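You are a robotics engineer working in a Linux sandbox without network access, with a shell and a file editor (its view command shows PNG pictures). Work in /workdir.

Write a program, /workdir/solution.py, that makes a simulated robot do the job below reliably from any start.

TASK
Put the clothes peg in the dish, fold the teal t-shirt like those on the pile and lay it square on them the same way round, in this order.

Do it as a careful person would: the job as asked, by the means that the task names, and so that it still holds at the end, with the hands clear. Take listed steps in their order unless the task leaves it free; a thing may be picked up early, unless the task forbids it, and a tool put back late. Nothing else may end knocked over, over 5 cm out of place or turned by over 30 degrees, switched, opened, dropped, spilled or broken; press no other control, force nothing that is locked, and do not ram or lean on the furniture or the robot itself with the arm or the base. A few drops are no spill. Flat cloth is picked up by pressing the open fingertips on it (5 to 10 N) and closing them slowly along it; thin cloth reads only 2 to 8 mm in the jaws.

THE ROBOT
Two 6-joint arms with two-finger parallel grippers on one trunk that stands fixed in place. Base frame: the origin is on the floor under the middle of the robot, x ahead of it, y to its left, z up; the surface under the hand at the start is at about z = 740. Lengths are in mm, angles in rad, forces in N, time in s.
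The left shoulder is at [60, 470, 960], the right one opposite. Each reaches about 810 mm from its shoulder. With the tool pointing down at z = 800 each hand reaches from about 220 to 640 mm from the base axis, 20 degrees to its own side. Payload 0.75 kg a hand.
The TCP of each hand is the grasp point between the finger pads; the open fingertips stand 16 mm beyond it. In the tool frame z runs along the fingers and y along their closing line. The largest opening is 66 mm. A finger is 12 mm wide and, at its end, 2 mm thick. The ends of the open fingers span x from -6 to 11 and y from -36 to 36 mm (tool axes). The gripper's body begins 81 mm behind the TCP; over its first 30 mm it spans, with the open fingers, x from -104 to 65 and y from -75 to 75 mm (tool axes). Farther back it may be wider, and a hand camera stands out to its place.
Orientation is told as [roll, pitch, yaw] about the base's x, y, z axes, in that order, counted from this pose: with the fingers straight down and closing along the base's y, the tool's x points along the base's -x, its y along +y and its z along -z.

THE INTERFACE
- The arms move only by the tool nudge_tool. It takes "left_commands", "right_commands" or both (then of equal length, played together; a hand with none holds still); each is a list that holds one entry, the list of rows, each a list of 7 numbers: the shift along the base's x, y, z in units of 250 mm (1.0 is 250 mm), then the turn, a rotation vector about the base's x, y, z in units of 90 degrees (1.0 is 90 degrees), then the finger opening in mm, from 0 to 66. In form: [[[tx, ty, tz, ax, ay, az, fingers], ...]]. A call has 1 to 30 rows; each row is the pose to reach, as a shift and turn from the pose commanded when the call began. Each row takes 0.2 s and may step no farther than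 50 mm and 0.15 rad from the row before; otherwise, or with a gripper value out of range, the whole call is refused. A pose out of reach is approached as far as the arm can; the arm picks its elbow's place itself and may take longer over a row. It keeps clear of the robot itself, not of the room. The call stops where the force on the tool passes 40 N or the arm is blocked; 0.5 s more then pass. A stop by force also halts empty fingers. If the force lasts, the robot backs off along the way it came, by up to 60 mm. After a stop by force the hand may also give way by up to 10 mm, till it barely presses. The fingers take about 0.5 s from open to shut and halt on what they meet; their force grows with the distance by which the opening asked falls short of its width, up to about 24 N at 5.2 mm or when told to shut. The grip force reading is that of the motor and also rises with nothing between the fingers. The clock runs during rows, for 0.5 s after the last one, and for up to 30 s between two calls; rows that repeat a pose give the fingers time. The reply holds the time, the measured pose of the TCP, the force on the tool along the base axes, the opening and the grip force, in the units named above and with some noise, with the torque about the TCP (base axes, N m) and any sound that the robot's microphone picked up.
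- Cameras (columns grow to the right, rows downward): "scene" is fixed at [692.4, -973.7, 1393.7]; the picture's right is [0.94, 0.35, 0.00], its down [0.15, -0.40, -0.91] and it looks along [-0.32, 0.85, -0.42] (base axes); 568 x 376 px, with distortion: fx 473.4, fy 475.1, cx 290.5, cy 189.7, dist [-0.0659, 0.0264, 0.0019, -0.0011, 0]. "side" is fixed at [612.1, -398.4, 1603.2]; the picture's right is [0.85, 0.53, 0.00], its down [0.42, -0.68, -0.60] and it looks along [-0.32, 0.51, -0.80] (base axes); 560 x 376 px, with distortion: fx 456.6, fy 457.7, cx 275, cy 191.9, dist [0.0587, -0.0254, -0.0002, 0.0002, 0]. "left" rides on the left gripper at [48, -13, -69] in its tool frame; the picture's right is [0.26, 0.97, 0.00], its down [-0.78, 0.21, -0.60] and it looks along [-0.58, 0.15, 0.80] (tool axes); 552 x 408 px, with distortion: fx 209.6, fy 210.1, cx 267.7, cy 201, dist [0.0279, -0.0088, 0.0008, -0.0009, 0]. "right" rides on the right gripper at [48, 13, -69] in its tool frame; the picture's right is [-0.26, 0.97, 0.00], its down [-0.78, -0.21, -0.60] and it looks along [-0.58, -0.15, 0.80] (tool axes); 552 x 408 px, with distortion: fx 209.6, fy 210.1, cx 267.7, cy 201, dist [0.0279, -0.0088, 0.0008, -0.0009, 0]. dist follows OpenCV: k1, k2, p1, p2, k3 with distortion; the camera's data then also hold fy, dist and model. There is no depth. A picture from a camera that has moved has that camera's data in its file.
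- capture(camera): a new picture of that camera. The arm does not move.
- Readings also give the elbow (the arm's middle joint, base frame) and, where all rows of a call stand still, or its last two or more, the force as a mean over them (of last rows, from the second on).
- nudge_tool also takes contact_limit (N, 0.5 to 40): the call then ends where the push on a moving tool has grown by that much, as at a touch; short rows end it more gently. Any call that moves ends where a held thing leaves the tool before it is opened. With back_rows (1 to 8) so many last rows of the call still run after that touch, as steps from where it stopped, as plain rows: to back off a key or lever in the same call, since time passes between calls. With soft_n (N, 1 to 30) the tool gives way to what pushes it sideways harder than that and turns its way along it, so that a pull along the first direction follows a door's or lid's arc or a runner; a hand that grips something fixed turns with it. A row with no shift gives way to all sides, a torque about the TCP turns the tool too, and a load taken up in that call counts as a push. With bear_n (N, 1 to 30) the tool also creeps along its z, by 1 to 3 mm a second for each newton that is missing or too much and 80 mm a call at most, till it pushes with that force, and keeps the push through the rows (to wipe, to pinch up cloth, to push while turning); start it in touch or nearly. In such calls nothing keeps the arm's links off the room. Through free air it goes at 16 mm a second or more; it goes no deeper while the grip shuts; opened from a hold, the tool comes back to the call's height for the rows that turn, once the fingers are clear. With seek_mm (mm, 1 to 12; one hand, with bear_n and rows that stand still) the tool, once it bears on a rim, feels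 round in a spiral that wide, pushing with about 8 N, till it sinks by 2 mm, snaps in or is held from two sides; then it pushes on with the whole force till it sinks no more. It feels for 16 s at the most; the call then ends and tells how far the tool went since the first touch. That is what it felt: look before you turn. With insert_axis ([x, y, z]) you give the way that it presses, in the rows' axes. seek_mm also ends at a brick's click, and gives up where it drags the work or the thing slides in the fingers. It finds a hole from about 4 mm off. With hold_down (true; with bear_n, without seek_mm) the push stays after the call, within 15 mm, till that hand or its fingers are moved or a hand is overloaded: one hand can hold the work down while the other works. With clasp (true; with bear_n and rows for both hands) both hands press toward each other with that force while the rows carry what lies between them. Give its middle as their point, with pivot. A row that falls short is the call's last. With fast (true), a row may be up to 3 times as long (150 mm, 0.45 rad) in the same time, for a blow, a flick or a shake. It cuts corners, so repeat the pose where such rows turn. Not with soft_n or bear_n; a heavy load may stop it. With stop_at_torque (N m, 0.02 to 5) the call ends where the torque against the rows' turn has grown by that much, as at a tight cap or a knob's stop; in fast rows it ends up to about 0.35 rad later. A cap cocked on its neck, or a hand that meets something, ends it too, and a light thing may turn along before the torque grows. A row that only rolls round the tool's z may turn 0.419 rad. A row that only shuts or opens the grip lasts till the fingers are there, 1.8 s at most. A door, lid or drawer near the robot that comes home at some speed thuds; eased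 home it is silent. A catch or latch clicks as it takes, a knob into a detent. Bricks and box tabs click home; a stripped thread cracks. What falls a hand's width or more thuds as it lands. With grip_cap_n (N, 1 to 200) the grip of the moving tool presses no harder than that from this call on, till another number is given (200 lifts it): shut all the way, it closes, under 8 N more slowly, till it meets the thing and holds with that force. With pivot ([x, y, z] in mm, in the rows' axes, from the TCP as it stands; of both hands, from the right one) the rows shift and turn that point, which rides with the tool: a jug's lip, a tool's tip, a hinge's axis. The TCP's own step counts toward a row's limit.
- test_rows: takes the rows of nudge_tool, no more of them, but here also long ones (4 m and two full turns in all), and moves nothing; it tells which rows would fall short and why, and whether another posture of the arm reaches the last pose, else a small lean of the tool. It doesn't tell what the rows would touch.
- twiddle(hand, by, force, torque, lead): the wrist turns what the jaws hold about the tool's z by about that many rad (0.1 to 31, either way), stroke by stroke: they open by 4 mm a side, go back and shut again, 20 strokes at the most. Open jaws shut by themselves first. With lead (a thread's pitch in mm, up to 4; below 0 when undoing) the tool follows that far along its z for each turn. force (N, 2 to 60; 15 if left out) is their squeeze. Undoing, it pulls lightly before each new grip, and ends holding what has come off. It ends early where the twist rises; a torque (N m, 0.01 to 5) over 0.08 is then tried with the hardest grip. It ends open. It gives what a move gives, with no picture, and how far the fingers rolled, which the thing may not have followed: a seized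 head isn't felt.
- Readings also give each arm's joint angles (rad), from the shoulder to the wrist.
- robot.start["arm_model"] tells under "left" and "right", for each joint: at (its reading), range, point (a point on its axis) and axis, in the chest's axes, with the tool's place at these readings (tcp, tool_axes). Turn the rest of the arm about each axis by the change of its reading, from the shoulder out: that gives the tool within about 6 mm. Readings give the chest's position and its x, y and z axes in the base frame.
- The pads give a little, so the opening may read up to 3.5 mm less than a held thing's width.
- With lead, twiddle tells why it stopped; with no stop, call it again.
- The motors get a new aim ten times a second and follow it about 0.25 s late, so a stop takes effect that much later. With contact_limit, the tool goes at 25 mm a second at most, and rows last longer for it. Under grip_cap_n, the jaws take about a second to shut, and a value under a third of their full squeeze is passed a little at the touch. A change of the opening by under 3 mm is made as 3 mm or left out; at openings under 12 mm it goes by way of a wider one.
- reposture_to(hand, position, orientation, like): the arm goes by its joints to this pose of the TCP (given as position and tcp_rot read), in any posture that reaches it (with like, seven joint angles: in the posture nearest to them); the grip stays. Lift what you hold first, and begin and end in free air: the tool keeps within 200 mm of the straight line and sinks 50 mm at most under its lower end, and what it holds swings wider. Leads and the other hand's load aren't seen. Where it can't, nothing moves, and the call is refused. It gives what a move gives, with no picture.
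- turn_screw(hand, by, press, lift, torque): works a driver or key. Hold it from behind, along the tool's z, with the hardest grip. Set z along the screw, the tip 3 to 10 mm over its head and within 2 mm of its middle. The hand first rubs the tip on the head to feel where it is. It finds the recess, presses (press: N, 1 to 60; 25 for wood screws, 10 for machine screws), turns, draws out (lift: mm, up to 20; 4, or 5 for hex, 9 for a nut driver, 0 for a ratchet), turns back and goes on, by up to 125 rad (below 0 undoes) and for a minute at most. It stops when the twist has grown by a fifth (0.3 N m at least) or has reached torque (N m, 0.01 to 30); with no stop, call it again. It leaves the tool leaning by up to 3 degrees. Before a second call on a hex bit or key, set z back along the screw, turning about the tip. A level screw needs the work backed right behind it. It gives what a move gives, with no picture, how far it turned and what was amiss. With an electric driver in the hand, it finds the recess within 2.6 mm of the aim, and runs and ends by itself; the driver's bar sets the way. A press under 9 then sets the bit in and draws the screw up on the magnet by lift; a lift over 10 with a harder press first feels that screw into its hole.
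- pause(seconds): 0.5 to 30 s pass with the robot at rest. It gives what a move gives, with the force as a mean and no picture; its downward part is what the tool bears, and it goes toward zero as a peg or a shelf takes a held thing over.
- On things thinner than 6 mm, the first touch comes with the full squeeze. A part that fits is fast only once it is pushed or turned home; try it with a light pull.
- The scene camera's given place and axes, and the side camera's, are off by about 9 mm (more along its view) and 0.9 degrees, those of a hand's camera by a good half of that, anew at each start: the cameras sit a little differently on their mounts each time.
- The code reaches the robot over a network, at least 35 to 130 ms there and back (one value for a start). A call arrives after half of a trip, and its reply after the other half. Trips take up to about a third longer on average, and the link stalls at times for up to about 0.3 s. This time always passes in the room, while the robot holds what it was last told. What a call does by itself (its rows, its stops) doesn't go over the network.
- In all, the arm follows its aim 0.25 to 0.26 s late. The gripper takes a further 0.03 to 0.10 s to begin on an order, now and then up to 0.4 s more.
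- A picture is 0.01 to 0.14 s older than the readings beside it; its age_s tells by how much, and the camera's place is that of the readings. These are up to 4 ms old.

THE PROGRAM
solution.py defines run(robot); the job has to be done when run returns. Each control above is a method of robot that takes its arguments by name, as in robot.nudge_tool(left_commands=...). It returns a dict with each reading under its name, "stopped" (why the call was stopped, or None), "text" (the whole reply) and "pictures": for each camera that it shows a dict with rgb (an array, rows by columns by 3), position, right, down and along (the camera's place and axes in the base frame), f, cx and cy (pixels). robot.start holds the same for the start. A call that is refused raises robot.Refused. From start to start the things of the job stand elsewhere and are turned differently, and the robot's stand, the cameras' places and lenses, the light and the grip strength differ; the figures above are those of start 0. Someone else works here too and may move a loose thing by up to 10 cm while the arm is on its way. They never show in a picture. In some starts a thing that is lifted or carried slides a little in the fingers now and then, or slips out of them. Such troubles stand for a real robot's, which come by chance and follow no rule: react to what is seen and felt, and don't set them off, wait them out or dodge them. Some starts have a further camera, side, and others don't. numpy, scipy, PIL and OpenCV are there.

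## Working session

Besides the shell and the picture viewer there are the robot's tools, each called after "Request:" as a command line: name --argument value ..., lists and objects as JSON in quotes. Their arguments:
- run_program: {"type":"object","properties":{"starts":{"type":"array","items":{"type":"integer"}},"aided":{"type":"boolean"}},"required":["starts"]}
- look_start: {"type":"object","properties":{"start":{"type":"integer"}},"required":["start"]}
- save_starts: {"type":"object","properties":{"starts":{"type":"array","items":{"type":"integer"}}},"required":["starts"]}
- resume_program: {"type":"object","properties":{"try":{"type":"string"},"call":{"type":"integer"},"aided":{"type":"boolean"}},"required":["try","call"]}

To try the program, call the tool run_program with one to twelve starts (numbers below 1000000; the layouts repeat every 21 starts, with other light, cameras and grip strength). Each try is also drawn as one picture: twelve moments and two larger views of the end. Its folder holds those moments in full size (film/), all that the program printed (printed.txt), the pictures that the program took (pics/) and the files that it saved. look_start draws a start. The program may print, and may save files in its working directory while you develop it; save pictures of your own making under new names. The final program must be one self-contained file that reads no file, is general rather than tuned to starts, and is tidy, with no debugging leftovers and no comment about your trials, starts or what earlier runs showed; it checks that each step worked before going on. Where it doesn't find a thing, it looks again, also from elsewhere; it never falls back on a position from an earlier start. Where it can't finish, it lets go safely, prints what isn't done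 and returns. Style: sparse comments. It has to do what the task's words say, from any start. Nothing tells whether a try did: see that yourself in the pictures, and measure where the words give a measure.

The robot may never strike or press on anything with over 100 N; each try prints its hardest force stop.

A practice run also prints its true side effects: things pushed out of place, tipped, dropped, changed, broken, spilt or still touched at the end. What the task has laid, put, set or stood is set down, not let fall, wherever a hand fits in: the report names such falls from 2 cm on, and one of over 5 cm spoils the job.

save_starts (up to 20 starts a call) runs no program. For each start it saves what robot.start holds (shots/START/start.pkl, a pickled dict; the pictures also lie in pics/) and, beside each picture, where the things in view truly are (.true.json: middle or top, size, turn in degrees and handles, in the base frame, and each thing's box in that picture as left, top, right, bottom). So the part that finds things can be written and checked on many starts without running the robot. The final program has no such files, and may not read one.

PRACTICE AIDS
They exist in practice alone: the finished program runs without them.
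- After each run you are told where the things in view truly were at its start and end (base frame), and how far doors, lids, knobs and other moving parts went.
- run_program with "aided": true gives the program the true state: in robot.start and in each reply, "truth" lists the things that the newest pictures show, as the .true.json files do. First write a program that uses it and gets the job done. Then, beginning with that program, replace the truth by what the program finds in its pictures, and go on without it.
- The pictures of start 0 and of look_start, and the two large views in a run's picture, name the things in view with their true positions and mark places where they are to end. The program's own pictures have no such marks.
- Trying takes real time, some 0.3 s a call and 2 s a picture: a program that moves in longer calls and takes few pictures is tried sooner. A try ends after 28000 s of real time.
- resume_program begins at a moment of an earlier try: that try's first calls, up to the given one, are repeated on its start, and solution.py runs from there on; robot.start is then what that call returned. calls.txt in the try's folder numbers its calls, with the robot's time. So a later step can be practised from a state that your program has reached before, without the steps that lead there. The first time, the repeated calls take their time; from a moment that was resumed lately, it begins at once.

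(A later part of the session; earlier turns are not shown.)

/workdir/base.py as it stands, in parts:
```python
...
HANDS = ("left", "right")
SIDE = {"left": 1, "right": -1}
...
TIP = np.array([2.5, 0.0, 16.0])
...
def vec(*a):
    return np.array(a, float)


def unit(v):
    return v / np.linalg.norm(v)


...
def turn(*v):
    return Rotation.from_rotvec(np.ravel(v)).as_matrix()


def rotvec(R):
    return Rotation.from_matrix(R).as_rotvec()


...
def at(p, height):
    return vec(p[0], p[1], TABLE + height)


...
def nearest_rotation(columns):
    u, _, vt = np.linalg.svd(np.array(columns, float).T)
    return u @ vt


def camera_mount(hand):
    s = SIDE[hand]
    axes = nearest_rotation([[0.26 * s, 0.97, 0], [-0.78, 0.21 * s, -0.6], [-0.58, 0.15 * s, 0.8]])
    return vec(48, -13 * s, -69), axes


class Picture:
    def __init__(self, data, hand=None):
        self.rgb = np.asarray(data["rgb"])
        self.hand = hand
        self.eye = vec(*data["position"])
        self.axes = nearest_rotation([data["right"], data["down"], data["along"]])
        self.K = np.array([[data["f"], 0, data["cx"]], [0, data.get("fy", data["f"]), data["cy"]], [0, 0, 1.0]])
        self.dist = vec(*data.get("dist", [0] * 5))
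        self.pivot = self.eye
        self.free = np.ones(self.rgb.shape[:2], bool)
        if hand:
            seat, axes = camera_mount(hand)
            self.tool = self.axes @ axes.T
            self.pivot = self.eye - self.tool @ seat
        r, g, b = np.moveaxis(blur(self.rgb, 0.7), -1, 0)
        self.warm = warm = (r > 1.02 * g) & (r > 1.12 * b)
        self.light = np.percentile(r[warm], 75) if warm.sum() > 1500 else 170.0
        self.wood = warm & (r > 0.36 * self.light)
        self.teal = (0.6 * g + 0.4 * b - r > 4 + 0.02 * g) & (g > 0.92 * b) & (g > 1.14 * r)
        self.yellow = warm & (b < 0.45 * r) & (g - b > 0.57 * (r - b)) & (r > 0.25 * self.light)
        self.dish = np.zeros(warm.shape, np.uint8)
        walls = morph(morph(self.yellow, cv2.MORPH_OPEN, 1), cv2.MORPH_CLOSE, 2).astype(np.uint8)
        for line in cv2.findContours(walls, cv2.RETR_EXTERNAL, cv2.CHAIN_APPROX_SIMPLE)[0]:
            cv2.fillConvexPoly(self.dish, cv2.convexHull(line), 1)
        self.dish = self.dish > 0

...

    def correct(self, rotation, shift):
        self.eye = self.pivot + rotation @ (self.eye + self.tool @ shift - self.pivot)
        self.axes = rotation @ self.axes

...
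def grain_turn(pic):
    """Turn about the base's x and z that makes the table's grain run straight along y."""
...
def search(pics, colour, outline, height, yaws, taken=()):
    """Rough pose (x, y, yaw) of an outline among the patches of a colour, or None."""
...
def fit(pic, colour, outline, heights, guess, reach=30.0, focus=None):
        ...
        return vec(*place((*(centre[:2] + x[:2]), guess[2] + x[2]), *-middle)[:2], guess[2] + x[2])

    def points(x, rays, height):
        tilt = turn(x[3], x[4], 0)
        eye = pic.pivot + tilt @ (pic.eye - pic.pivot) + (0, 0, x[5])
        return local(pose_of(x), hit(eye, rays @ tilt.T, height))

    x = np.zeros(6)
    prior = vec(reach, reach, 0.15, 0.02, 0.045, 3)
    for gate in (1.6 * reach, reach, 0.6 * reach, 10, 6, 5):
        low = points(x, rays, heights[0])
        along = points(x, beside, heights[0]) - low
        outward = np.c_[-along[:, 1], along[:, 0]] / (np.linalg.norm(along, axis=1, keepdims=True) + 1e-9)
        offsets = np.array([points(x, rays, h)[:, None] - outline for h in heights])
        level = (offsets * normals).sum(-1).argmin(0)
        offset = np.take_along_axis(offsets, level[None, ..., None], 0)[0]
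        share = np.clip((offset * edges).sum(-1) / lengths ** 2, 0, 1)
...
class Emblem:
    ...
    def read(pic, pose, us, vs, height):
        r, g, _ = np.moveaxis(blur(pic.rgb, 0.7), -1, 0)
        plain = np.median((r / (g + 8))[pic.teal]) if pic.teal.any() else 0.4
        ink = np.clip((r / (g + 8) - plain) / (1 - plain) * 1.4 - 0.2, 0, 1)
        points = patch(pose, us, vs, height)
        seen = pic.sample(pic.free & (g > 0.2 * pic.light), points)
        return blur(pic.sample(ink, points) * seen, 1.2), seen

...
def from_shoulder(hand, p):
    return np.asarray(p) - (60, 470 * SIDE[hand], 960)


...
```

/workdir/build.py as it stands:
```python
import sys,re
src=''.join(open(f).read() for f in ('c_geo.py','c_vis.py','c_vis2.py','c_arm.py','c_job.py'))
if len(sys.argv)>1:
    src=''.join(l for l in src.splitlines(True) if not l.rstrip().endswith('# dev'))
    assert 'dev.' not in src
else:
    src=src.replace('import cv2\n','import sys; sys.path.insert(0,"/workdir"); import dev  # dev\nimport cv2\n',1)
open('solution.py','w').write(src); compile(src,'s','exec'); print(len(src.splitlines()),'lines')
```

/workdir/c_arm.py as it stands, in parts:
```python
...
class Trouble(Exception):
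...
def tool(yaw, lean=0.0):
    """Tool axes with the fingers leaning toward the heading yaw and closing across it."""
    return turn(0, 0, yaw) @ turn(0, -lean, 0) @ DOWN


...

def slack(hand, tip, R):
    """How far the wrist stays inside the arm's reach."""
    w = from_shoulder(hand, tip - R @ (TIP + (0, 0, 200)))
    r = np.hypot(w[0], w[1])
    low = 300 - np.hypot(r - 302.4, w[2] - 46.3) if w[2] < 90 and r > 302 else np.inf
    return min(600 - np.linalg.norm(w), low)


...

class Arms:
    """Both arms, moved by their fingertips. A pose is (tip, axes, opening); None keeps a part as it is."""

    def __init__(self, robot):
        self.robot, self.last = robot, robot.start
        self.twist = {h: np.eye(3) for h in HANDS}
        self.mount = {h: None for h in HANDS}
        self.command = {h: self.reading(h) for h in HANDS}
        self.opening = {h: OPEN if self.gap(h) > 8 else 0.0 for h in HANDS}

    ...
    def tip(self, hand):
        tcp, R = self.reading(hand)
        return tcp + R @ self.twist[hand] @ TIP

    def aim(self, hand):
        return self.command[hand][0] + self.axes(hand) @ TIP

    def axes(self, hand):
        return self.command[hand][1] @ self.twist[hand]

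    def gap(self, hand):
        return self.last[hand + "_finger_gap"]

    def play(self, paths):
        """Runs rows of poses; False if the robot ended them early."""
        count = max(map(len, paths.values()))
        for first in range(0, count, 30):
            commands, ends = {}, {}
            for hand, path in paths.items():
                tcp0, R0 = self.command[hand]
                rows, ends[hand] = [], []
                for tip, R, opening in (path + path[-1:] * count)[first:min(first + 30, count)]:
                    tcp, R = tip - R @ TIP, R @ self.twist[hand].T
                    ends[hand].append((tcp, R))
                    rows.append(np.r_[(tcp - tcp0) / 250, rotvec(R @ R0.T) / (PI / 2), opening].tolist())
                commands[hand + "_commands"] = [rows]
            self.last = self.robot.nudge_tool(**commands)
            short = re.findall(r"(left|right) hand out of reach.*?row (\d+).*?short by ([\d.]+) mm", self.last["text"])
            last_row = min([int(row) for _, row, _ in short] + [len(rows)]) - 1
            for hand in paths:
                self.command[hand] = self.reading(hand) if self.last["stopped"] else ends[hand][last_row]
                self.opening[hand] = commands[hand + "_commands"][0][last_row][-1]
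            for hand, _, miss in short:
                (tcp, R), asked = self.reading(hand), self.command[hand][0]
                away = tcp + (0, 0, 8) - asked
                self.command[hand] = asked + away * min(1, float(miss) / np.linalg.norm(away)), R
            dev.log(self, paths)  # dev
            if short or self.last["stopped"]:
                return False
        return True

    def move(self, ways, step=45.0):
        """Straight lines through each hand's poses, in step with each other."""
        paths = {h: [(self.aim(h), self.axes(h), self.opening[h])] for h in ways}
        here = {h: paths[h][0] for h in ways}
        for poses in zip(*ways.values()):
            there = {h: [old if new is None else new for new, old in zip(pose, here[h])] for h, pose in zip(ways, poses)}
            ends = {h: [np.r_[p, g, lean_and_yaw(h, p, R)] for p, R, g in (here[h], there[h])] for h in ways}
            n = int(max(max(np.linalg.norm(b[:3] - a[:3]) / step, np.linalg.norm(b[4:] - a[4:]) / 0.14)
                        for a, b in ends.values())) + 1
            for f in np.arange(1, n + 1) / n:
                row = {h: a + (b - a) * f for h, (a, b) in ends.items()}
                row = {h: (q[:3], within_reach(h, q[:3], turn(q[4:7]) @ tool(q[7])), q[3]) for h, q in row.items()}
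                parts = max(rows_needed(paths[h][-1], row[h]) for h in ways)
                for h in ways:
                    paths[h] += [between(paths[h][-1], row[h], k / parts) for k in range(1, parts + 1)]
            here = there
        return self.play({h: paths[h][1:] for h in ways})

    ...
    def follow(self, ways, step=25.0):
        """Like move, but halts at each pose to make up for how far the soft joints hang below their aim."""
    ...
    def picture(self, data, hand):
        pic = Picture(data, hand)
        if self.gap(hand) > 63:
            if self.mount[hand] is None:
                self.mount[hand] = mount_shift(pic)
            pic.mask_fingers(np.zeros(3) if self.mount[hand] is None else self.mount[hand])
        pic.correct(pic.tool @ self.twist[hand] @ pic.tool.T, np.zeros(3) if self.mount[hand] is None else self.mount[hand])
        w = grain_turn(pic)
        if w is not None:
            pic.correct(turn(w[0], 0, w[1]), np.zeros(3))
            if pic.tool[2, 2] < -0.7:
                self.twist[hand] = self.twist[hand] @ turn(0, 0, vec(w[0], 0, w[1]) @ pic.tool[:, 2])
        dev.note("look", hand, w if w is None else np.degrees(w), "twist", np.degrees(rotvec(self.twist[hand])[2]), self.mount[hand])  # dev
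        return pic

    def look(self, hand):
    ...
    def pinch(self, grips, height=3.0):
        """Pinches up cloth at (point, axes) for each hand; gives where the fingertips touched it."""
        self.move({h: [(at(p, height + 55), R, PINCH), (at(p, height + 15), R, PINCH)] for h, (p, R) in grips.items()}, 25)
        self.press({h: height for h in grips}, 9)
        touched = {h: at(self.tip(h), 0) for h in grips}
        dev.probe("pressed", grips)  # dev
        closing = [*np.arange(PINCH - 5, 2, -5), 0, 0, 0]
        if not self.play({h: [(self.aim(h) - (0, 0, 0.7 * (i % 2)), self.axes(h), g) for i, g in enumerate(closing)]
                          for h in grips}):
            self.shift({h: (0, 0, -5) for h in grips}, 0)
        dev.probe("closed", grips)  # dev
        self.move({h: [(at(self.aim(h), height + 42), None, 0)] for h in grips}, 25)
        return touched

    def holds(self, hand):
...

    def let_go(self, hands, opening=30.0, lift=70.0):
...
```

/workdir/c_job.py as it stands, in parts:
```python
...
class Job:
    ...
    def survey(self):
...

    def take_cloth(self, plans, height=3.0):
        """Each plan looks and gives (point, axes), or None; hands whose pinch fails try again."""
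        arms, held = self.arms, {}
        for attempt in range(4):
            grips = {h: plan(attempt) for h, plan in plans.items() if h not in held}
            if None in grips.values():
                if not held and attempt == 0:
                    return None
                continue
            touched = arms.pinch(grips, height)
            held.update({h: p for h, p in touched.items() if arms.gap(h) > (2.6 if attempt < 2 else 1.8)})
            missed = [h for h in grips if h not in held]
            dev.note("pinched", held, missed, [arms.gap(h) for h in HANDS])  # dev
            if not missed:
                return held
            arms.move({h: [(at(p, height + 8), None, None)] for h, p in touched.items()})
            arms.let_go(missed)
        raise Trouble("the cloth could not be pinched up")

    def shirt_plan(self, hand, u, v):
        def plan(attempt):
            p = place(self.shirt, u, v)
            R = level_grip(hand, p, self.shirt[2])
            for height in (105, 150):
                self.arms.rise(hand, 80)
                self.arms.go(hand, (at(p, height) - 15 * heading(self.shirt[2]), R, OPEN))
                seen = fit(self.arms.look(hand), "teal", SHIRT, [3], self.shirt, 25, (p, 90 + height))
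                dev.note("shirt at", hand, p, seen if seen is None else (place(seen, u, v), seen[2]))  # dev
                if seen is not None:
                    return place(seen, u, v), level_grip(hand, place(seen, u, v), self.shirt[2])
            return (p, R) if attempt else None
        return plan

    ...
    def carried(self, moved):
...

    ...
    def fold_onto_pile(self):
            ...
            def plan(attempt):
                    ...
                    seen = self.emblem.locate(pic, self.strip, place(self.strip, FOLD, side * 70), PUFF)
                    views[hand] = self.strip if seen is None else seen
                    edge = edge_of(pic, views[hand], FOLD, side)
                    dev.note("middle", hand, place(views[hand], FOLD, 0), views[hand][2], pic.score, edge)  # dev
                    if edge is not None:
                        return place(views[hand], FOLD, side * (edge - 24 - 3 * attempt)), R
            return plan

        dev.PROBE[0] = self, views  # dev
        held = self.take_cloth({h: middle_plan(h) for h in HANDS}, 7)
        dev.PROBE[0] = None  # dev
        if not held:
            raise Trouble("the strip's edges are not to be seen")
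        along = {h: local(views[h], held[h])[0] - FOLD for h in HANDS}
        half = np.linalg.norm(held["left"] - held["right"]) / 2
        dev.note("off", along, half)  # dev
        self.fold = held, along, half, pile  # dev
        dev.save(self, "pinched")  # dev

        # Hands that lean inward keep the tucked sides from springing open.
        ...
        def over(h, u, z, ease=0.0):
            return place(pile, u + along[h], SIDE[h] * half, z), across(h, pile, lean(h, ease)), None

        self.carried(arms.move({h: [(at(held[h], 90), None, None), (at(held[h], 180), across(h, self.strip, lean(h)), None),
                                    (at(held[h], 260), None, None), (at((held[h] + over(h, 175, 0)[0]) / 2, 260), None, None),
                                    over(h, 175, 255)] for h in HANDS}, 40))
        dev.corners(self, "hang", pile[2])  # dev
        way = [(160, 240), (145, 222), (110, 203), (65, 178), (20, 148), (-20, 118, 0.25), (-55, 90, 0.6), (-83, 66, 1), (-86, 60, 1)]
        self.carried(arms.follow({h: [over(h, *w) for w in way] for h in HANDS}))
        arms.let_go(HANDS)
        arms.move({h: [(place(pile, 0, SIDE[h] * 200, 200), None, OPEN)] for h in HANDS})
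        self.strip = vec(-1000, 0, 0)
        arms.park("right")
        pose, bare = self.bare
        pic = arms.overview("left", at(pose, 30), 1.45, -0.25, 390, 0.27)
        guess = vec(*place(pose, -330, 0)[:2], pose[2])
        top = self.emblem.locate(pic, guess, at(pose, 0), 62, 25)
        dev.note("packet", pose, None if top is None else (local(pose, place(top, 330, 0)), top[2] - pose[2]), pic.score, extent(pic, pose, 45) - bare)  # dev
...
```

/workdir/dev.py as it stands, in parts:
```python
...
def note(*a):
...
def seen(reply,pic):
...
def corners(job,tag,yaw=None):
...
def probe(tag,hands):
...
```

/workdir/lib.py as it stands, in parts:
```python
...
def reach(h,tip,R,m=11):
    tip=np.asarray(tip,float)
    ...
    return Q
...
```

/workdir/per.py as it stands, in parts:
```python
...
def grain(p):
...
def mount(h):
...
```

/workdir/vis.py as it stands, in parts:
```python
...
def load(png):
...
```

```bash
cd /workdir && cat > t9.py <<'E'
import sys,glob,json,pickle
from base import *
from vis import load
def axes_of(hand,tcp,R):
    w=from_shoulder(hand,tcp-200*R[:,2]); r=np.hypot(*w[:2]); e=vec(w[0]/r,w[1]/r,0); p=vec(-e[1],e[0],0)
    d=min(np.linalg.norm(w),605); a=np.arctan2(w[2],r)+np.arccos((306**2+d*d-300**2)/(2*306*d))
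    elbow=306*(e*np.cos(a)+vec(0,0,np.sin(a))); f=unit(w-elbow); z=R[:,2]; b=unit(np.cross(f,z))
    return p,f,b,z,r,np.hypot(*(w-elbow)[:2])
D={}
for d in sorted(sum((glob.glob(f'runs/{r}_*') for r in sys.argv[1:]),[])):
    fs=sorted(f for f in glob.glob(d+'/pics/*.png') if f.endswith(('left.png','right.png')) and '/000_' not in f)
    cs=sorted(glob.glob(d+'/cam*.npy')); L=[l.split() for l in open(d+'/notes.txt') if l.startswith('    look')][2:]
    for f,c,l in zip(fs,cs,L):
        h=f.split('_')[-1][:-4]; assert h==l[1]
        if l[2]=='None': continue
        j=json.load(open(f[:-4]+'.json')); A=nearest_rotation([j['right'],j['down'],j['along']]); seat,ax=camera_mount(h)
        R=A@ax.T; tcp=vec(*j['position'])-R@seat; e=rotvec(np.load(c)[1:4].T@A.T)
        if tcp[2]<790: continue
        D.setdefault((d.split('start')[1],h),[]).append((tcp,R,np.degrees(e),axes_of(h,tcp,R),d[5:8]))
pickle.dump(D,open('v/D.pkl','wb'))
E
python3 t9.py 018 019; cat > t10.py <<'E'
import pickle,numpy as np
np.set_printoptions(precision=1,suppress=True,linewidth=200)
D=pickle.load(open('v/D.pkl','rb')); Z=np.array([0,0,1.])
def feats(s,model):
    tcp,R,e,(p,f,b,z,r,r2),_=s; g=np.cross(z,-Z)
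    F={'yaw':(Z,2),'pitch':(p,2),'roll':(f,2),'bend':(b,2),'twist':(z,2),'cx':(R[:,0],.6),'cy':(R[:,1],.6),
       'sag':(p*(r-400)/200,1),'gb':(b*(g@b),3),'gf':(f*(g@f),3),'sb':(b*np.sign(g@b),1),'sf':(f*np.sign(g@f),1),'bx':(np.array([1.,0,0]),1)}
    return np.array([F[k][0]*F[k][1] for k in model.split()]).T
for model in ['yaw twist cx cy','yaw twist cx cy bx','yaw pitch twist cx cy','yaw pitch roll bend twist cx cy','yaw pitch roll bend twist cx cy sag','yaw pitch roll bend twist cx cy gb gf','yaw pitch roll bend twist cx cy sb sf','yaw pitch roll bend twist cx cy sag gb gf']:
    res=[];P=[]
    for k,S in D.items():
        A=np.array([feats(s,model)[[0,2]] for s in S]); y=np.array([s[2][[0,2]] for s in S]); pos=np.array([s[0] for s in S])
        for i in range(len(S)):
            m=np.linalg.norm(pos-pos[i],axis=1)>40; a=A[m].reshape(-1,A.shape[2]); x=np.linalg.solve(a.T@a+.16*np.eye(a.shape[1]),a.T@y[m].ravel())
            res.append(A[i]@x-y[i])
        P.append(x)
    print(model,np.std(res,0).round(2).tolist(),np.median(np.abs(res),0).round(2).tolist(),np.mean(P,0),np.std(P,0))
print(len(res))
E
python3 t10.py
```

```text
yaw twist cx cy [2.33, 1.12] [1.58, 0.74] [-0.2 -0.3 -0.2 -0.4] [1.1 1.4 2.  1.2]
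yaw twist cx cy bx [1.23, 0.91] [0.64, 0.58] [ 0.  -0.   0.1 -0.   0.3] [0.6 1.  1.5 0.9 1.8]
yaw pitch twist cx cy [2.16, 1.01] [1.15, 0.64] [ 0.  -0.1 -0.   0.  -0.1] [0.8 1.2 0.8 0.9 0.9]
yaw pitch roll bend twist cx cy [0.79, 0.48] [0.3, 0.21] [ 0.  -0.3  0.   0.1 -0.  -0.1 -0. ] [0.5 0.4 1.1 0.7 0.6 0.8 0.9]
yaw pitch roll bend twist cx cy sag [0.82, 0.48] [0.35, 0.2] [-0.1 -0.3  0.   0.1 -0.1 -0.1 -0.   0.2] [0.6 0.4 1.2 0.7 0.6 0.7 0.8 0.5]
yaw pitch roll bend twist cx cy gb gf [0.74, 0.49] [0.3, 0.19] [ 0.  -0.3  0.1  0.1 -0.   0.  -0.1  0.1 -0.1] [0.5 0.3 1.1 0.8 0.6 0.6 0.7 0.5 0.3]
yaw pitch roll bend twist cx cy sb sf [0.87, 0.47] [0.39, 0.21] [ 0.  -0.3  0.1  0.1 -0.   0.  -0.1 -0.   0. ] [0.5 0.4 1.1 0.7 0.6 0.5 0.8 0.5 0.3]
yaw pitch roll bend twist cx cy sag gb gf [0.76, 0.49] [0.36, 0.2] [-0.  -0.3  0.1  0.1 -0.1 -0.  -0.   0.1  0.  -0.1] [0.6 0.4 1.2 0.8 0.6 0.5 0.7 0.5 0.5 0.4]
276
```

```bash
cd /workdir && cat > t11.py <<'E'
import sys,glob,json,pickle,re
from base import *
np.set_printoptions(precision=1,suppress=True,linewidth=200)
Z=vec(0,0,1)
def joints(hand,tcp,R):
    s=vec(60,470*SIDE[hand],960); W=tcp-200*R[:,2]; w=W-s; r=np.hypot(*w[:2]); e=vec(w[0]/r,w[1]/r,0); p=vec(-e[1],e[0],0)
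    d=min(np.linalg.norm(w),605); a=np.arctan2(w[2],r)+np.arccos((306**2+d*d-300**2)/(2*306*d))
    elbow=306*(e*np.cos(a)+vec(0,0,np.sin(a))); f=unit(w-elbow); z=R[:,2]; b=unit(np.cross(f,z))
    return np.array([Z,p,p,f,b,z]),np.array([s,s,s+elbow,W,W,W])
D=pickle.load(open('v/D.pkl','rb'))
SIG=np.radians(vec(.5,.5,.6,2,1.6,1.6,.7,.7))
def feat(h,tcp,R):
    a,p=joints(h,tcp,R); return np.vstack([a,R[:,0],R[:,1]]).T*SIG
X={}
for (k,h),S in D.items():
    A=np.array([feat(h,s[0],s[1])[[0,2]] for s in S]).reshape(-1,8); y=np.radians([s[2][[0,2]] for s in S]).ravel(); w=np.ones(len(y))
    for _ in range(5):
        x=np.linalg.solve((A.T*w)@A+np.radians(.3)**2*np.eye(8),(A.T*w)@y); w=1/(1+((A@x-y)/np.radians(.6))**2)
    X[k,h]=x*SIG; print(k,h,np.degrees(x*SIG))
rows={'z':[],'xy':[]}
for d in sorted(glob.glob('runs/019_*')):
    k=d.split('start')[1]
    fs=sorted(f for f in glob.glob(d+'/pics/*.png') if f.endswith(('left.png','right.png')) and '/000_' not in f); it=iter(fs)
    L=open(d+'/notes.txt').read().split('\n'); last={}; kind=None; pile=None
    for l in L:
        m=re.match(r'\[\d+\] pic (\w+)',l)
        if m:
            j=json.load(open(next(it)[:-4]+'.json')); A=nearest_rotation([j['right'],j['down'],j['along']]); seat,ax=camera_mount(m[1]); R=A@ax.T
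            last[m[1]]=(vec(*j['position'])-R@seat,R)
        if l.startswith(('    shirt at','    peg')): kind=1
        if l.startswith(('    middle','    dish','    strip')): kind=None
        if 'press<' in l and kind:
            for h,p,lag in re.findall(r'\|(\w) (\S+) lag=(\S+)',l):
                h={'l':'left','r':'right'}[h]; p=vec(*eval(p)); R=last[h][1]
                if eval(lag)[2]<(-8 if h=='left' else -13):
                    a,q=joints(h,p-R@TIP,R); rows['z'].append((740-p[2],*(np.cross(a,p-q)*X[k,h][:6,None])[:,2]))
        m=re.search(r'C pushed.* (\S+)$',l)
        if m and m[1].startswith('[['): pile=eval(m[1])[0]
        m=re.match(r'    landing (\w+) \S+ (\[\S+)',l)
        if m and pile:
            h=m[1]; s=vec(*eval(m[2])); tcp,R=last[h]; a,q=joints(h,tcp,R); dd=np.cross(a,tcp-q)*X[k,h][:6,None]
            print(k,h,'true-seen',pile[:2]-s[:2],'model',dd.sum(0)[:2], 'wrist',dd[3:].sum(0)[:2])
A=np.array(rows['z']); print(len(A),A[:,0].std(),(A[:,0]-A[:,1:].sum(1)).std(),(A[:,0]-A[:,4:].sum(1)).std(),np.linalg.lstsq(np.c_[A[:,2:4].sum(1),A[:,4:].sum(1),np.ones(len(A))],A[:,0],rcond=None)[0])
E
python3 t11.py
```

```text
24 right [-0.2 -0.1 -0.1  0.9  1.7  1.9 -0.2 -0.8]
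24 left [ 0.1  0.1  0.1 -1.2  1.2  0.  -0.2  0.2]
28 left [ 0.5 -0.2 -0.3 -1.6  2.4 -3.3  0.2  0.5]
28 right [ 0.3  0.   0.   0.7  0.1 -3.5 -0.4 -0. ]
29 right [ 0.4  0.   0.  -4.7  1.1 -2.2 -0.1 -0.2]
29 left [ 0.1 -0.  -0.  -1.1 -2.7 -2.1  0.5 -0.7]
30 right [ 0.  -0.2 -0.2 -3.1 -2.9 -0.  -0.7  0.6]
30 left [-0.1 -0.1 -0.2  2.6  0.9  1.2  0.2 -0. ]
32 right [ 0.1 -0.1 -0.1  1.5  1.9 -1.9 -0.5  0.5]
32 left [-0.  -0.2 -0.3  0.5 -1.6  0.6 -0.1 -0.3]
34 right [ 0.  -0.4 -0.6  2.3 -0.7 -0.2  0.1 -0.4]
34 left [-0.1 -0.4 -0.6 -2.9  0.7  0.3  0.3  0.3]
36 right [-0.1 -0.1 -0.1  2.9  0.9  1.1  0.4 -1. ]
36 left [-0.5  0.   0.   3.9  1.7  2.8  0.1  0.4]
65 right [-0.1  0.   0.  -1.1 -1.2  0.8 -0.6  0. ]
65 left [-0.4 -0.2 -0.3  3.9 -1.3  2.   0.3 -0.1]
24 left true-seen [-2. -8.] model [-4.6 -2. ] wrist [-4.  -2.8]
24 right true-seen [-3.  4.] model [-3.  -3.9] wrist [-5.1 -3.8]
28 left true-seen [ 1. -7.] model [-4.9 -2.9] wrist [-8.  -4.4]
28 right true-seen [ 2. -1.] model [-5.1  1.7] wrist [-2.2  0.7]
29 left true-seen [ 3. -4.] model [10.3 -1.1] wrist [ 9.8 -1.5]
29 right true-seen [ 5. -9.] model [ 7.1 -7. ] wrist [11.7 -8.4]
30 left true-seen [-2.  4.] model [-3.1  4.8] wrist [-3.9  5.6]
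30 right true-seen [-1. 18.] model [13.3  5.8] wrist [13.3  4.6]
32 left true-seen [ 2. -4.] model [7.2 1.4] wrist [5.2 1.9]
32 right true-seen [ 2. -9.] model [-7.9 -2.8] wrist [-7.  -3.6]
34 left true-seen [ 7. -4.] model [ 2.7 -8.2] wrist [-1.9 -6.4]
34 right true-seen [-4.  9.] model [-4.8  7.7] wrist [-5.6  4.8]
36 left true-seen [-8. -2.] model [-8.4  6.6] wrist [-7.2  8.6]
36 right true-seen [-3.  3.] model [-8.6  1.2] wrist [-9.9  1.3]
65 left true-seen [ 1. -1.] model [4.5 7.3] wrist [2.9 9.5]
65 right true-seen [-1.  5.] model [6.1 1.7] wrist [5.1 2.2]
15 2.427618860804417 2.773824666234183 2.4316556345925378 [ 0.2  0.4 -2.1]
```

```bash
cd /workdir && python3 - <<'E'
def rep(a,b,n=1):
    global s
    assert s.count(a)>=1,a
    s=s.replace(a,b) if n==0 else s.replace(a,b,n)
s=open('c_vis.py').read()
rep("self.pivot = self.eye - self.tool @ seat","self.pivot = self.eye + self.tool @ (TIP - seat)")
rep("prior = vec(reach, reach, 0.15, 0.02, 0.045, 3)","prior = vec(reach, reach, 0.15, 0.015, 0.025, 3)")
rep("def correct(self, rotation, shift):","def correct(self, rotation, shift=(0, 0, 0)):")
open('c_vis.py','w').write(s)
s=open('c_arm.py').read()
rep('''def slack(hand, tip, R):
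    """How far the wrist stays inside the arm's reach."""
    w = from_shoulder(hand, tip - R @ (TIP + (0, 0, 200)))
''','''def wrist_of(hand, tip, R):
    return from_shoulder(hand, tip - R @ (TIP + (0, 0, 200)))


def slack(hand, tip, R):
    """How far the wrist stays inside the arm's reach."""
    w = wrist_of(hand, tip, R)
''')
rep('''class Arms:
''','''class Skew:
    """How a hand is turned from its reading: offsets of its joints and its camera, fitted to the table's grain."""

    def __init__(self, hand):
        self.hand, self.offsets, self.seen = hand, np.zeros(7), np.zeros((0, 8))

    def levers(self, tip, R):
        w, up = wrist_of(self.hand, tip, R), vec(0, 0, 1)
        pitch = unit(np.cross(up, w))
        forearm = turn(pitch * np.arccos(min(np.linalg.norm(w) / 606, 1))) @ unit(w)
        axes = [up, pitch, forearm, unit(np.cross(forearm, R[:, 2])), R[:, 2], R[:, 0], R[:, 1]]
        return np.array(axes).T * np.radians([0.5, 0.8, 2.2, 1.6, 1.8, 0.6, 0.6])

    def of_camera(self, tip, R):
        return self.levers(tip, R) @ self.offsets

    def of_fingers(self, tip, R):
        return turn(self.levers(tip, R)[:, :5] @ self.offsets[:5])

    def undone(self, tip, R):
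        """The axes to ask for so that the fingers truly stand as R."""
        return self.of_fingers(tip, self.of_fingers(tip, R).T @ R).T @ R

    def learn(self, tip, R, about_x_and_z):
        self.seen = np.vstack([self.seen, np.c_[self.levers(tip, R)[::2], about_x_and_z]])
        A, y, weight = self.seen[:, :7], self.seen[:, 7], 1
        for _ in range(5):
            self.offsets = np.linalg.solve((A.T * weight) @ A + 0.005 ** 2 * np.eye(7), (A.T * weight) @ y)
            weight = 1 / (1 + ((A @ self.offsets - y) / 0.01) ** 2)


class Arms:
''')
rep("self.twist = {h: np.eye(3) for h in HANDS}","self.skew = {h: Skew(h) for h in HANDS}")
rep("return tcp + R @ self.twist[hand] @ TIP","return tcp + R @ TIP")
rep("""        return self.command[hand][0] + self.axes(hand) @ TIP

    def axes(self, hand):
        return self.command[hand][1] @ self.twist[hand]
""","""        tcp, R = self.command[hand]
        return tcp + R @ TIP

    def axes(self, hand):
        R = self.command[hand][1]
        return self.skew[hand].of_fingers(self.aim(hand), R) @ R
""")
rep("tcp, R = tip - R @ TIP, R @ self.twist[hand].T","tcp = tip - R @ TIP")
rep("paths = {h: [(self.aim(h), self.axes(h), self.opening[h])] for h in ways}","paths = {h: [(self.aim(h), self.command[h][1], self.opening[h])] for h in ways}")
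rep("""            there = {h: [old if new is None else new for new, old in zip(pose, here[h])] for h, pose in zip(ways, poses)}
""","""            there = {}
            for h, (p, R, g) in zip(ways, poses):
                p = here[h][0] if p is None else p
                there[h] = p, here[h][1] if R is None else self.skew[h].undone(p, R), here[h][2] if g is None else g
""")
a=s.index("        pic.correct(pic.tool @ self.twist"); b=s.index("        return pic\n",a)
s=s[:a]+'''        skew, pose = self.skew[hand], (pic.pivot, pic.tool)
        expected = skew.of_camera(*pose)
        pic.correct(turn(expected), np.zeros(3) if self.mount[hand] is None else self.mount[hand])
        rest = grain_turn(pic)
        if rest is not None:
            skew.learn(*pose, expected[::2] + rest)
            pic.correct(turn(skew.of_camera(*pose) - expected))
        dev.note("look", hand, rest if rest is None else np.degrees(rest), np.degrees(skew.of_camera(*pose)), self.mount[hand])  # dev
'''+s[b:]
rep("(self.aim(h) - (0, 0, 0.7 * (i % 2)), self.axes(h), g)","(self.aim(h) - (0, 0, 1.5 + 0.7 * (i % 2)), self.command[h][1], g)")
rep('''        dev.probe("pressed", grips)  # dev\n''','')
rep('''        dev.probe("closed", grips)  # dev\n''','')
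open('c_arm.py','w').write(s)
s=open('c_job.py').read()
a=s.index("    def take_cloth"); b=s.index("    def shirt_plan")
s=s[:a]+'''    def take_cloth(self, plans, height=3.0, thickness=2.6):
        """Each plan looks and gives (point, axes), or None. A hand that holds too few layers tries again."""
        arms, held, grips = self.arms, {}, {}
        for attempt in range(4):
            grips = {h: grips.get(h) or plan(attempt) for h, plan in plans.items() if h not in held}
            if None in grips.values():
                if not held and attempt == 0:
                    return None
                continue
            touched = arms.pinch(grips, height)
            held.update({h: p for h, p in touched.items() if arms.gap(h) > (thickness if attempt < 2 else 1.5)})
            missed = [h for h in grips if h not in held]
            dev.note("pinched", held, missed, [arms.gap(h) for h in HANDS])  # dev
            if not missed:
                return held
            grips = {h: grips[h] for h in missed if arms.holds(h)}
            arms.move({h: [(at(p, height + 8), None, None)] for h, p in touched.items()})
            arms.let_go(missed)
        raise Trouble("the cloth could not be pinched up")

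'''+s[b:]
rep('''        dev.PROBE[0] = self, views  # dev\n''','')
rep('''        dev.PROBE[0] = None  # dev\n''','')
rep("for h in HANDS}, 7)","for h in HANDS}, 7, 3.8)")
rep('''        self.carried(arms.follow({h: [over(h, *w) for w in way] for h in HANDS}))
''','''        self.carried(arms.follow({h: [over(h, *w) for w in way[:2]] for h in HANDS}))
        dev.corners(self, "hang", pile[2])  # dev
        self.carried(arms.follow({h: [over(h, *w) for w in way[2:]] for h in HANDS}))
''')
open('c_job.py','w').write(s)
E
grep -n "twist" c_*.py; python3 build.py && cp solution.py base.py && python3 - <<'E'
import sys,os,pickle; os.chdir('/workdir/v'); sys.path.insert(0,'/workdir')
from base import *
import base
class R: start=pickle.load(open('/workdir/shots/3/start.pkl','rb'))
j=Job(R()); j.survey(); print(open('notes.txt').read()[-400:])
k=j.arms.skew['left']; p=vec(420,110,745); D=tool(-1.4,.4); C=k.undone(p,D); print(np.degrees(rotvec(k.of_fingers(p,C)@C@D.T)),k.levers(p,D)[:,2]/np.radians(2.2))
exec(open('/workdir/t11.py').read().split("D=pickle")[0]); print(joints('left',p-D@TIP,D)[0][3])
E
```

```text
1127 lines
    look right [0.18,-2.8] [0.18,0.01,-2.7] [-5.8,0.30,0.82]
    look left [-0.66,0.38] [-0.65,0.07,0.38] [-3.2,-2.4,9.2]
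    survey [194,144,-0.00] [317,534,-0.10] [502,510,1.60] [250,-118,3.2]

[-1.15454798e-05 -8.82070087e-07 -6.34038439e-06] [ 0.5532212  -0.44657779 -0.7032173 ]
[ 0.5 -0.4 -0.7]
```

Request:
run_program --starts '[24,28,29,30,32,34,36,65]' --aided true

```text
start 24: the program ran to its end; ended at 169 s after 104 calls; force stops 0; side effects: class pile was pushed out of place; class tee is still touched; picture: runs/020_start24/film.png
truly, at the start (base frame, mm): clothes peg middle [244.0, -123.0, 748.0], turned 8.0 degrees; class dish top [495.0, 510.0, 745.0], turned -90.0 degrees; teal t-shirt middle [418.0, 140.0, 742.0], its own corners (two of the hem, then the upper outer ends) [[187.0, 307.0, 742.0], [187.0, -26.0, 742.0], [533.0, -112.0, 743.0], [533.0, 392.0, 743.0]], the middle of its top edge [621.0, 140.0, 742.0], 100% lying open; dish middle [495.0, 510.0, 755.0], turned -90.0 degrees; folded teal t-shirt middle [309.0, 528.0, 771.0], turned -93.0 degrees; folded teal t-shirt middle [307.0, 528.0, 750.0], turned -96.0 degrees; napkin middle [390.0, -280.0, 755.0], its own corners [[386.0, -188.0, 741.0], [346.0, -274.0, 741.0], [385.0, -437.0, 741.0], [519.0, -251.0, 741.0]], 31% lying open; flavour card middle [205.0, -360.0, 773.0], turned -90.0 degrees
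truly, at the end (base frame, mm): clothes peg middle [501.0, 508.0, 753.0], turned -90.0 degrees; class dish top [497.0, 510.0, 745.0], turned -91.0 degrees; teal t-shirt middle [452.0, 27.0, 751.0], its own corners (two of the hem, then the upper outer ends) [[249.0, 23.0, 742.0], [260.0, -46.0, 742.0], [536.0, 98.0, 741.0], [557.0, -3.0, 745.0]], the middle of its top edge [624.0, 72.0, 742.0], 49% lying open; folded teal t-shirt middle [317.0, 234.0, 771.0], turned -89.0 degrees; folded teal t-shirt middle [320.0, 238.0, 750.0], turned -89.0 degrees; napkin middle [390.0, -280.0, 755.0], its own corners [[386.0, -188.0, 741.0], [346.0, -274.0, 741.0], [385.0, -437.0, 741.0], [519.0, -251.0, 741.0]], 31% lying open; flavour card middle [205.0, -360.0, 773.0], turned -90.0 degrees; dish middle [497.0, 510.0, 755.0], turned -91.0 degrees
truly, parts that move: door lever turns from 0 (shut) to 40 (open) degrees: -0 at the start, -0 to -0 on the way, -0 at the end
Not done: Can't pickle <class '<run_path>.Skew'>: import of module '<run_path>' failed

start 28: the program ran to its end; ended at 156 s after 98 calls; force stops 0; side effects: class pile was pushed out of place; class tee is still touched; picture: runs/020_start28/film.png
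truly, at the start (base frame, mm): clothes peg middle [335.0, -157.0, 748.0], turned 113.0 degrees; class dish top [545.0, 460.0, 745.0], turned -90.0 degrees; teal t-shirt middle [468.0, 90.0, 742.0], its own corners (two of the hem, then the upper outer ends) [[237.0, 257.0, 742.0], [237.0, -76.0, 742.0], [583.0, -162.0, 743.0], [583.0, 342.0, 743.0]], the middle of its top edge [671.0, 90.0, 742.0], 100% lying open; folded teal t-shirt middle [365.0, 445.0, 771.0], turned -86.0 degrees; folded teal t-shirt middle [366.0, 450.0, 750.0], turned -89.0 degrees; dish middle [545.0, 460.0, 755.0], turned -90.0 degrees; napkin middle [440.0, -330.0, 755.0], its own corners [[436.0, -238.0, 741.0], [396.0, -324.0, 741.0], [435.0, -487.0, 741.0], [569.0, -301.0, 741.0]], 31% lying open
truly, at the end (base frame, mm): clothes peg middle [540.0, 456.0, 753.0], turned 90.0 degrees; teal t-shirt middle [453.0, 27.0, 753.0], its own corners (two of the hem, then the upper outer ends) [[246.0, 22.0, 742.0], [269.0, -16.0, 741.0], [544.0, 99.0, 741.0], [552.0, -9.0, 745.0]], the middle of its top edge [621.0, 76.0, 742.0], 46% lying open; folded teal t-shirt middle [359.0, 230.0, 771.0], turned -92.0 degrees; folded teal t-shirt middle [361.0, 232.0, 750.0], turned -95.0 degrees; napkin middle [440.0, -330.0, 755.0], its own corners [[436.0, -238.0, 741.0], [396.0, -324.0, 741.0], [435.0, -487.0, 741.0], [569.0, -301.0, 741.0]], 31% lying open; dish middle [544.0, 461.0, 755.0], turned -89.0 degrees; flavour card middle [255.0, -410.0, 773.0], turned -90.0 degrees
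truly, parts that move: door lever turns from 0 (shut) to 40 (open) degrees: -0 at the start, -0 to -0 on the way, -0 at the end
Not done: Can't pickle <class '<run_path>.Skew'>: import of module '<run_path>' failed

start 29: the program ran to its end; ended at 169 s after 100 calls; force stops 0; side effects: class pile was pushed out of place; class tee is still touched; picture: runs/020_start29/film.png
truly, at the start (base frame, mm): clothes peg middle [282.0, -152.0, 748.0], turned 2.0 degrees; class dish top [545.0, 460.0, 745.0], turned -90.0 degrees; teal t-shirt middle [468.0, 90.0, 742.0], its own corners (two of the hem, then the upper outer ends) [[237.0, 256.0, 742.0], [237.0, -77.0, 742.0], [583.0, -163.0, 743.0], [583.0, 342.0, 743.0]], the middle of its top edge [671.0, 90.0, 742.0], 100% lying open; folded teal t-shirt middle [357.0, 453.0, 771.0], turned -93.0 degrees; folded teal t-shirt middle [355.0, 453.0, 750.0], turned -96.0 degrees; dish middle [545.0, 460.0, 755.0], turned -90.0 degrees
truly, at the end (base frame, mm): clothes peg middle [547.0, 442.0, 753.0], turned -88.0 degrees; class dish top [548.0, 459.0, 745.0], turned -89.0 degrees; teal t-shirt middle [455.0, 19.0, 750.0], its own corners (two of the hem, then the upper outer ends) [[256.0, 18.0, 742.0], [259.0, -28.0, 742.0], [537.0, 101.0, 741.0], [567.0, -13.0, 745.0]], the middle of its top edge [628.0, 54.0, 742.0], 46% lying open; folded teal t-shirt middle [353.0, 235.0, 771.0], turned -92.0 degrees; folded teal t-shirt middle [352.0, 236.0, 750.0], turned -93.0 degrees; napkin middle [440.0, -330.0, 755.0], its own corners [[436.0, -238.0, 741.0], [396.0, -324.0, 741.0], [434.0, -487.0, 741.0], [569.0, -301.0, 741.0]], 31% lying open; dish middle [548.0, 459.0, 755.0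], turned -89.0 degrees; flavour card middle [255.0, -410.0, 773.0], turned -90.0 degrees
truly, parts that move: door lever turns from 0 (shut) to 40 (open) degrees: -0 at the start, -0 to -0 on the way, -0 at the end
Not done: Can't pickle <class '<run_path>.Skew'>: import of module '<run_path>' failed

start 30: the program ran to its end; ended at 185 s after 100 calls; force stops 0; side effects: class pile was pushed out of place; class tee is still touched; picture: runs/020_start30/film.png
truly, at the start (base frame, mm): clothes peg middle [328.0, -193.0, 748.0], turned 7.0 degrees; class dish top [545.0, 460.0, 745.0], turned -90.0 degrees; teal t-shirt middle [468.0, 90.0, 742.0], its own corners (two of the hem, then the upper outer ends) [[237.0, 256.0, 742.0], [237.0, -77.0, 742.0], [583.0, -163.0, 743.0], [583.0, 342.0, 743.0]], the middle of its top edge [671.0, 90.0, 742.0], 100% lying open; folded teal t-shirt middle [350.0, 447.0, 771.0], turned -88.0 degrees; folded teal t-shirt middle [348.0, 450.0, 750.0], turned -91.0 degrees; dish middle [545.0, 460.0, 755.0], turned -90.0 degrees; napkin middle [440.0, -330.0, 755.0], its own corners [[436.0, -238.0, 741.0], [396.0, -324.0, 741.0], [434.0, -487.0, 741.0], [569.0, -301.0, 741.0]], 31% lying open; flavour card middle [255.0, -410.0, 773.0], turned -90.0 degrees
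truly, at the end (base frame, mm): clothes peg middle [538.0, 450.0, 753.0], turned -89.0 degrees; class dish top [543.0, 460.0, 745.0], turned -89.0 degrees; teal t-shirt middle [442.0, 23.0, 750.0], its own corners (two of the hem, then the upper outer ends) [[239.0, 37.0, 742.0], [259.0, -23.0, 742.0], [538.0, 96.0, 741.0], [535.0, -34.0, 745.0]], the middle of its top edge [609.0, 26.0, 742.0], 42% lying open; folded teal t-shirt middle [344.0, 241.0, 771.0], turned -91.0 degrees; folded teal t-shirt middle [344.0, 243.0, 750.0], turned -94.0 degrees; napkin middle [440.0, -330.0, 755.0], its own corners [[436.0, -238.0, 741.0], [396.0, -324.0, 741.0], [434.0, -487.0, 741.0], [569.0, -301.0, 741.0]], 31% lying open; dish middle [543.0, 460.0, 755.0], turned -89.0 degrees; flavour card middle [255.0, -410.0, 773.0], turned -90.0 degrees
truly, parts that move: door lever turns from 0 (shut) to 40 (open) degrees: -0 at the start, -0 to -0 on the way, -0 at the end
Not done: Can't pickle <class '<run_path>.Skew'>: import of module '<run_path>' failed

start 32: the program ran to its end; ended at 171 s after 98 calls; force stops 0; side effects: class pile was pushed out of place; class tee is still touched; picture: runs/020_start32/film.png
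truly, at the start (base frame, mm): clothes peg middle [276.0, -212.0, 748.0], turned -70.0 degrees; class dish top [545.0, 460.0, 745.0], turned -90.0 degrees; teal t-shirt middle [468.0, 90.0, 742.0], its own corners (two of the hem, then the upper outer ends) [[237.0, 256.0, 742.0], [237.0, -77.0, 742.0], [583.0, -163.0, 743.0], [583.0, 342.0, 743.0]], the middle of its top edge [671.0, 90.0, 742.0], 100% lying open; folded teal t-shirt middle [367.0, 454.0, 771.0], turned -88.0 degrees; folded teal t-shirt middle [365.0, 458.0, 750.0], turned -91.0 degrees; dish middle [545.0, 460.0, 755.0], turned -90.0 degrees; napkin middle [440.0, -330.0, 755.0], its own corners [[436.0, -238.0, 741.0], [396.0, -324.0, 741.0], [434.0, -487.0, 741.0], [569.0, -301.0, 741.0]], 31% lying open
truly, at the end (base frame, mm): clothes peg middle [546.0, 453.0, 753.0], turned -90.0 degrees; class dish top [545.0, 460.0, 745.0], turned -90.0 degrees; teal t-shirt middle [453.0, 12.0, 751.0], its own corners (two of the hem, then the upper outer ends) [[249.0, 3.0, 742.0], [260.0, -43.0, 742.0], [537.0, 92.0, 741.0], [554.0, -34.0, 745.0]], the middle of its top edge [628.0, 45.0, 742.0], 45% lying open; folded teal t-shirt middle [368.0, 237.0, 771.0], turned -91.0 degrees; folded teal t-shirt middle [366.0, 243.0, 750.0], turned -93.0 degrees; napkin middle [440.0, -330.0, 755.0], its own corners [[436.0, -238.0, 741.0], [396.0, -324.0, 741.0], [434.0, -487.0, 741.0], [569.0, -301.0, 741.0]], 31% lying open; dish middle [545.0, 460.0, 755.0], turned -90.0 degrees; flavour card middle [255.0, -410.0, 773.0], turned -90.0 degrees
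truly, parts that move: door lever turns from 0 (shut) to 40 (open) degrees: -0 at the start, -0 to -0 on the way, -0 at the end
Not done: Can't pickle <class '<run_path>.Skew'>: import of module '<run_path>' failed

start 34: the program ran to its end; ended at 169 s after 95 calls; force stops 0; side effects: class pile was pushed out of place; class tee is still touched; picture: runs/020_start34/film.png
truly, at the start (base frame, mm): clothes peg middle [287.0, -173.0, 748.0], turned -17.0 degrees; class dish top [495.0, 460.0, 745.0], turned -90.0 degrees; teal t-shirt middle [418.0, 90.0, 742.0], its own corners (two of the hem, then the upper outer ends) [[187.0, 257.0, 742.0], [187.0, -76.0, 742.0], [533.0, -162.0, 743.0], [533.0, 342.0, 743.0]], the middle of its top edge [621.0, 90.0, 742.0], 100% lying open; folded teal t-shirt middle [310.0, 419.0, 771.0], turned -93.0 degrees; folded teal t-shirt middle [308.0, 419.0, 750.0], turned -96.0 degrees; dish middle [495.0, 460.0, 755.0], turned -90.0 degrees; napkin middle [390.0, -330.0, 755.0], its own corners [[386.0, -238.0, 741.0], [346.0, -324.0, 741.0], [385.0, -487.0, 741.0], [519.0, -301.0, 741.0]], 31% lying open
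truly, at the end (base frame, mm): clothes peg middle [501.0, 451.0, 753.0], turned -91.0 degrees; class dish top [497.0, 460.0, 745.0], turned -91.0 degrees; teal t-shirt middle [446.0, 26.0, 752.0], its own corners (two of the hem, then the upper outer ends) [[242.0, 30.0, 742.0], [258.0, -42.0, 742.0], [524.0, 93.0, 741.0], [551.0, -15.0, 745.0]], the middle of its top edge [617.0, 66.0, 742.0], 48% lying open; folded teal t-shirt middle [311.0, 240.0, 771.0], turned -86.0 degrees; folded teal t-shirt middle [312.0, 246.0, 750.0], turned -87.0 degrees; napkin middle [390.0, -330.0, 755.0], its own corners [[386.0, -238.0, 741.0], [346.0, -324.0, 741.0], [385.0, -487.0, 741.0], [519.0, -301.0, 741.0]], 31% lying open; dish middle [497.0, 460.0, 755.0], turned -91.0 degrees; flavour card middle [205.0, -410.0, 773.0], turned -90.0 degrees
truly, parts that move: door lever turns from 0 (shut) to 40 (open) degrees: -0 at the start, -0 to -0 on the way, -0 at the end
Not done: Can't pickle <class '<run_path>.Skew'>: import of module '<run_path>' failed

start 36: the program ran to its end; ended at 191 s after 105 calls; force stops 0; side effects: class pile was pushed out of place; class tee is still touched; picture: runs/020_start36/film.png
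truly, at the start (base frame, mm): clothes peg middle [277.0, -178.0, 748.0], turned 3.0 degrees; class dish top [545.0, 560.0, 745.0], turned -90.0 degrees; teal t-shirt middle [468.0, 190.0, 742.0], its own corners (two of the hem, then the upper outer ends) [[237.0, 356.0, 742.0], [237.0, 23.0, 742.0], [583.0, -63.0, 743.0], [583.0, 442.0, 743.0]], the middle of its top edge [671.0, 190.0, 742.0], 100% lying open; folded teal t-shirt middle [354.0, 557.0, 771.0], turned -89.0 degrees; folded teal t-shirt middle [353.0, 560.0, 750.0], turned -92.0 degrees; napkin middle [440.0, -230.0, 755.0], its own corners [[436.0, -138.0, 741.0], [396.0, -224.0, 741.0], [434.0, -387.0, 741.0], [569.0, -201.0, 741.0]], 31% lying open; dish middle [545.0, 560.0, 755.0], turned -90.0 degrees; flavour card middle [255.0, -310.0, 773.0], turned -90.0 degrees
truly, at the end (base frame, mm): clothes peg middle [545.0, 552.0, 753.0], turned -90.0 degrees; class dish top [548.0, 560.0, 745.0], turned -90.0 degrees; teal t-shirt middle [449.0, 18.0, 753.0], its own corners (two of the hem, then the upper outer ends) [[246.0, 21.0, 742.0], [256.0, -58.0, 742.0], [519.0, 109.0, 741.0], [549.0, -26.0, 745.0]], the middle of its top edge [622.0, 46.0, 742.0], 44% lying open; folded teal t-shirt middle [368.0, 214.0, 771.0], turned -89.0 degrees; folded teal t-shirt middle [362.0, 248.0, 750.0], turned -91.0 degrees; napkin middle [440.0, -230.0, 755.0], its own corners [[436.0, -138.0, 741.0], [396.0, -224.0, 741.0], [434.0, -387.0, 741.0], [569.0, -201.0, 741.0]], 31% lying open; flavour card middle [255.0, -310.0, 773.0], turned -90.0 degrees; iced petit four middle [277.0, -430.0, 764.0], turned -96.0 degrees
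truly, parts that move: door lever turns from 0 (shut) to 40 (open) degrees: -0 at the start, -0 to -0 on the way, -0 at the end
Not done: Can't pickle <class '<run_path>.Skew'>: import of module '<run_path>' failed

start 65: the program ran to its end; ended at 176 s after 98 calls; force stops 0; side effects: class pile was pushed out of place; class tee is still touched; picture: runs/020_start65/film.png
truly, at the start (base frame, mm): clothes peg middle [289.0, -187.0, 748.0], turned 62.0 degrees; class dish top [545.0, 560.0, 745.0], turned -90.0 degrees; teal t-shirt middle [468.0, 190.0, 742.0], its own corners (two of the hem, then the upper outer ends) [[237.0, 356.0, 742.0], [237.0, 23.0, 742.0], [583.0, -63.0, 743.0], [583.0, 442.0, 743.0]], the middle of its top edge [671.0, 190.0, 742.0], 100% lying open; folded teal t-shirt middle [354.0, 548.0, 771.0], turned -87.0 degrees; napkin middle [440.0, -230.0, 755.0], its own corners [[436.0, -138.0, 741.0], [396.0, -224.0, 741.0], [434.0, -387.0, 741.0], [569.0, -201.0, 741.0]], 31% lying open; folded teal t-shirt middle [354.0, 553.0, 750.0], turned -90.0 degrees; flavour card middle [255.0, -310.0, 773.0], turned -90.0 degrees; dish middle [545.0, 560.0, 755.0], turned -90.0 degrees
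truly, at the end (base frame, mm): clothes peg middle [545.0, 551.0, 753.0], turned 90.0 degrees; class dish top [547.0, 560.0, 745.0], turned -89.0 degrees; teal t-shirt middle [447.0, 20.0, 751.0], its own corners (two of the hem, then the upper outer ends) [[242.0, 30.0, 742.0], [253.0, -24.0, 742.0], [535.0, 98.0, 741.0], [556.0, -32.0, 746.0]], the middle of its top edge [622.0, 48.0, 742.0], 44% lying open; folded teal t-shirt middle [368.0, 246.0, 771.0], turned -86.0 degrees; napkin middle [440.0, -230.0, 755.0], its own corners [[436.0, -138.0, 741.0], [396.0, -224.0, 741.0], [434.0, -387.0, 741.0], [569.0, -201.0, 741.0]], 31% lying open; folded teal t-shirt middle [373.0, 258.0, 750.0], turned -89.0 degrees; flavour card middle [255.0, -310.0, 773.0], turned -90.0 degrees
truly, parts that move: door lever turns from 0 (shut) to 40 (open) degrees: -0 at the start, -0 to -0 on the way, -0 at the end
Not done: Can't pickle <class '<run_path>.Skew'>: import of module '<run_path>' failed
```

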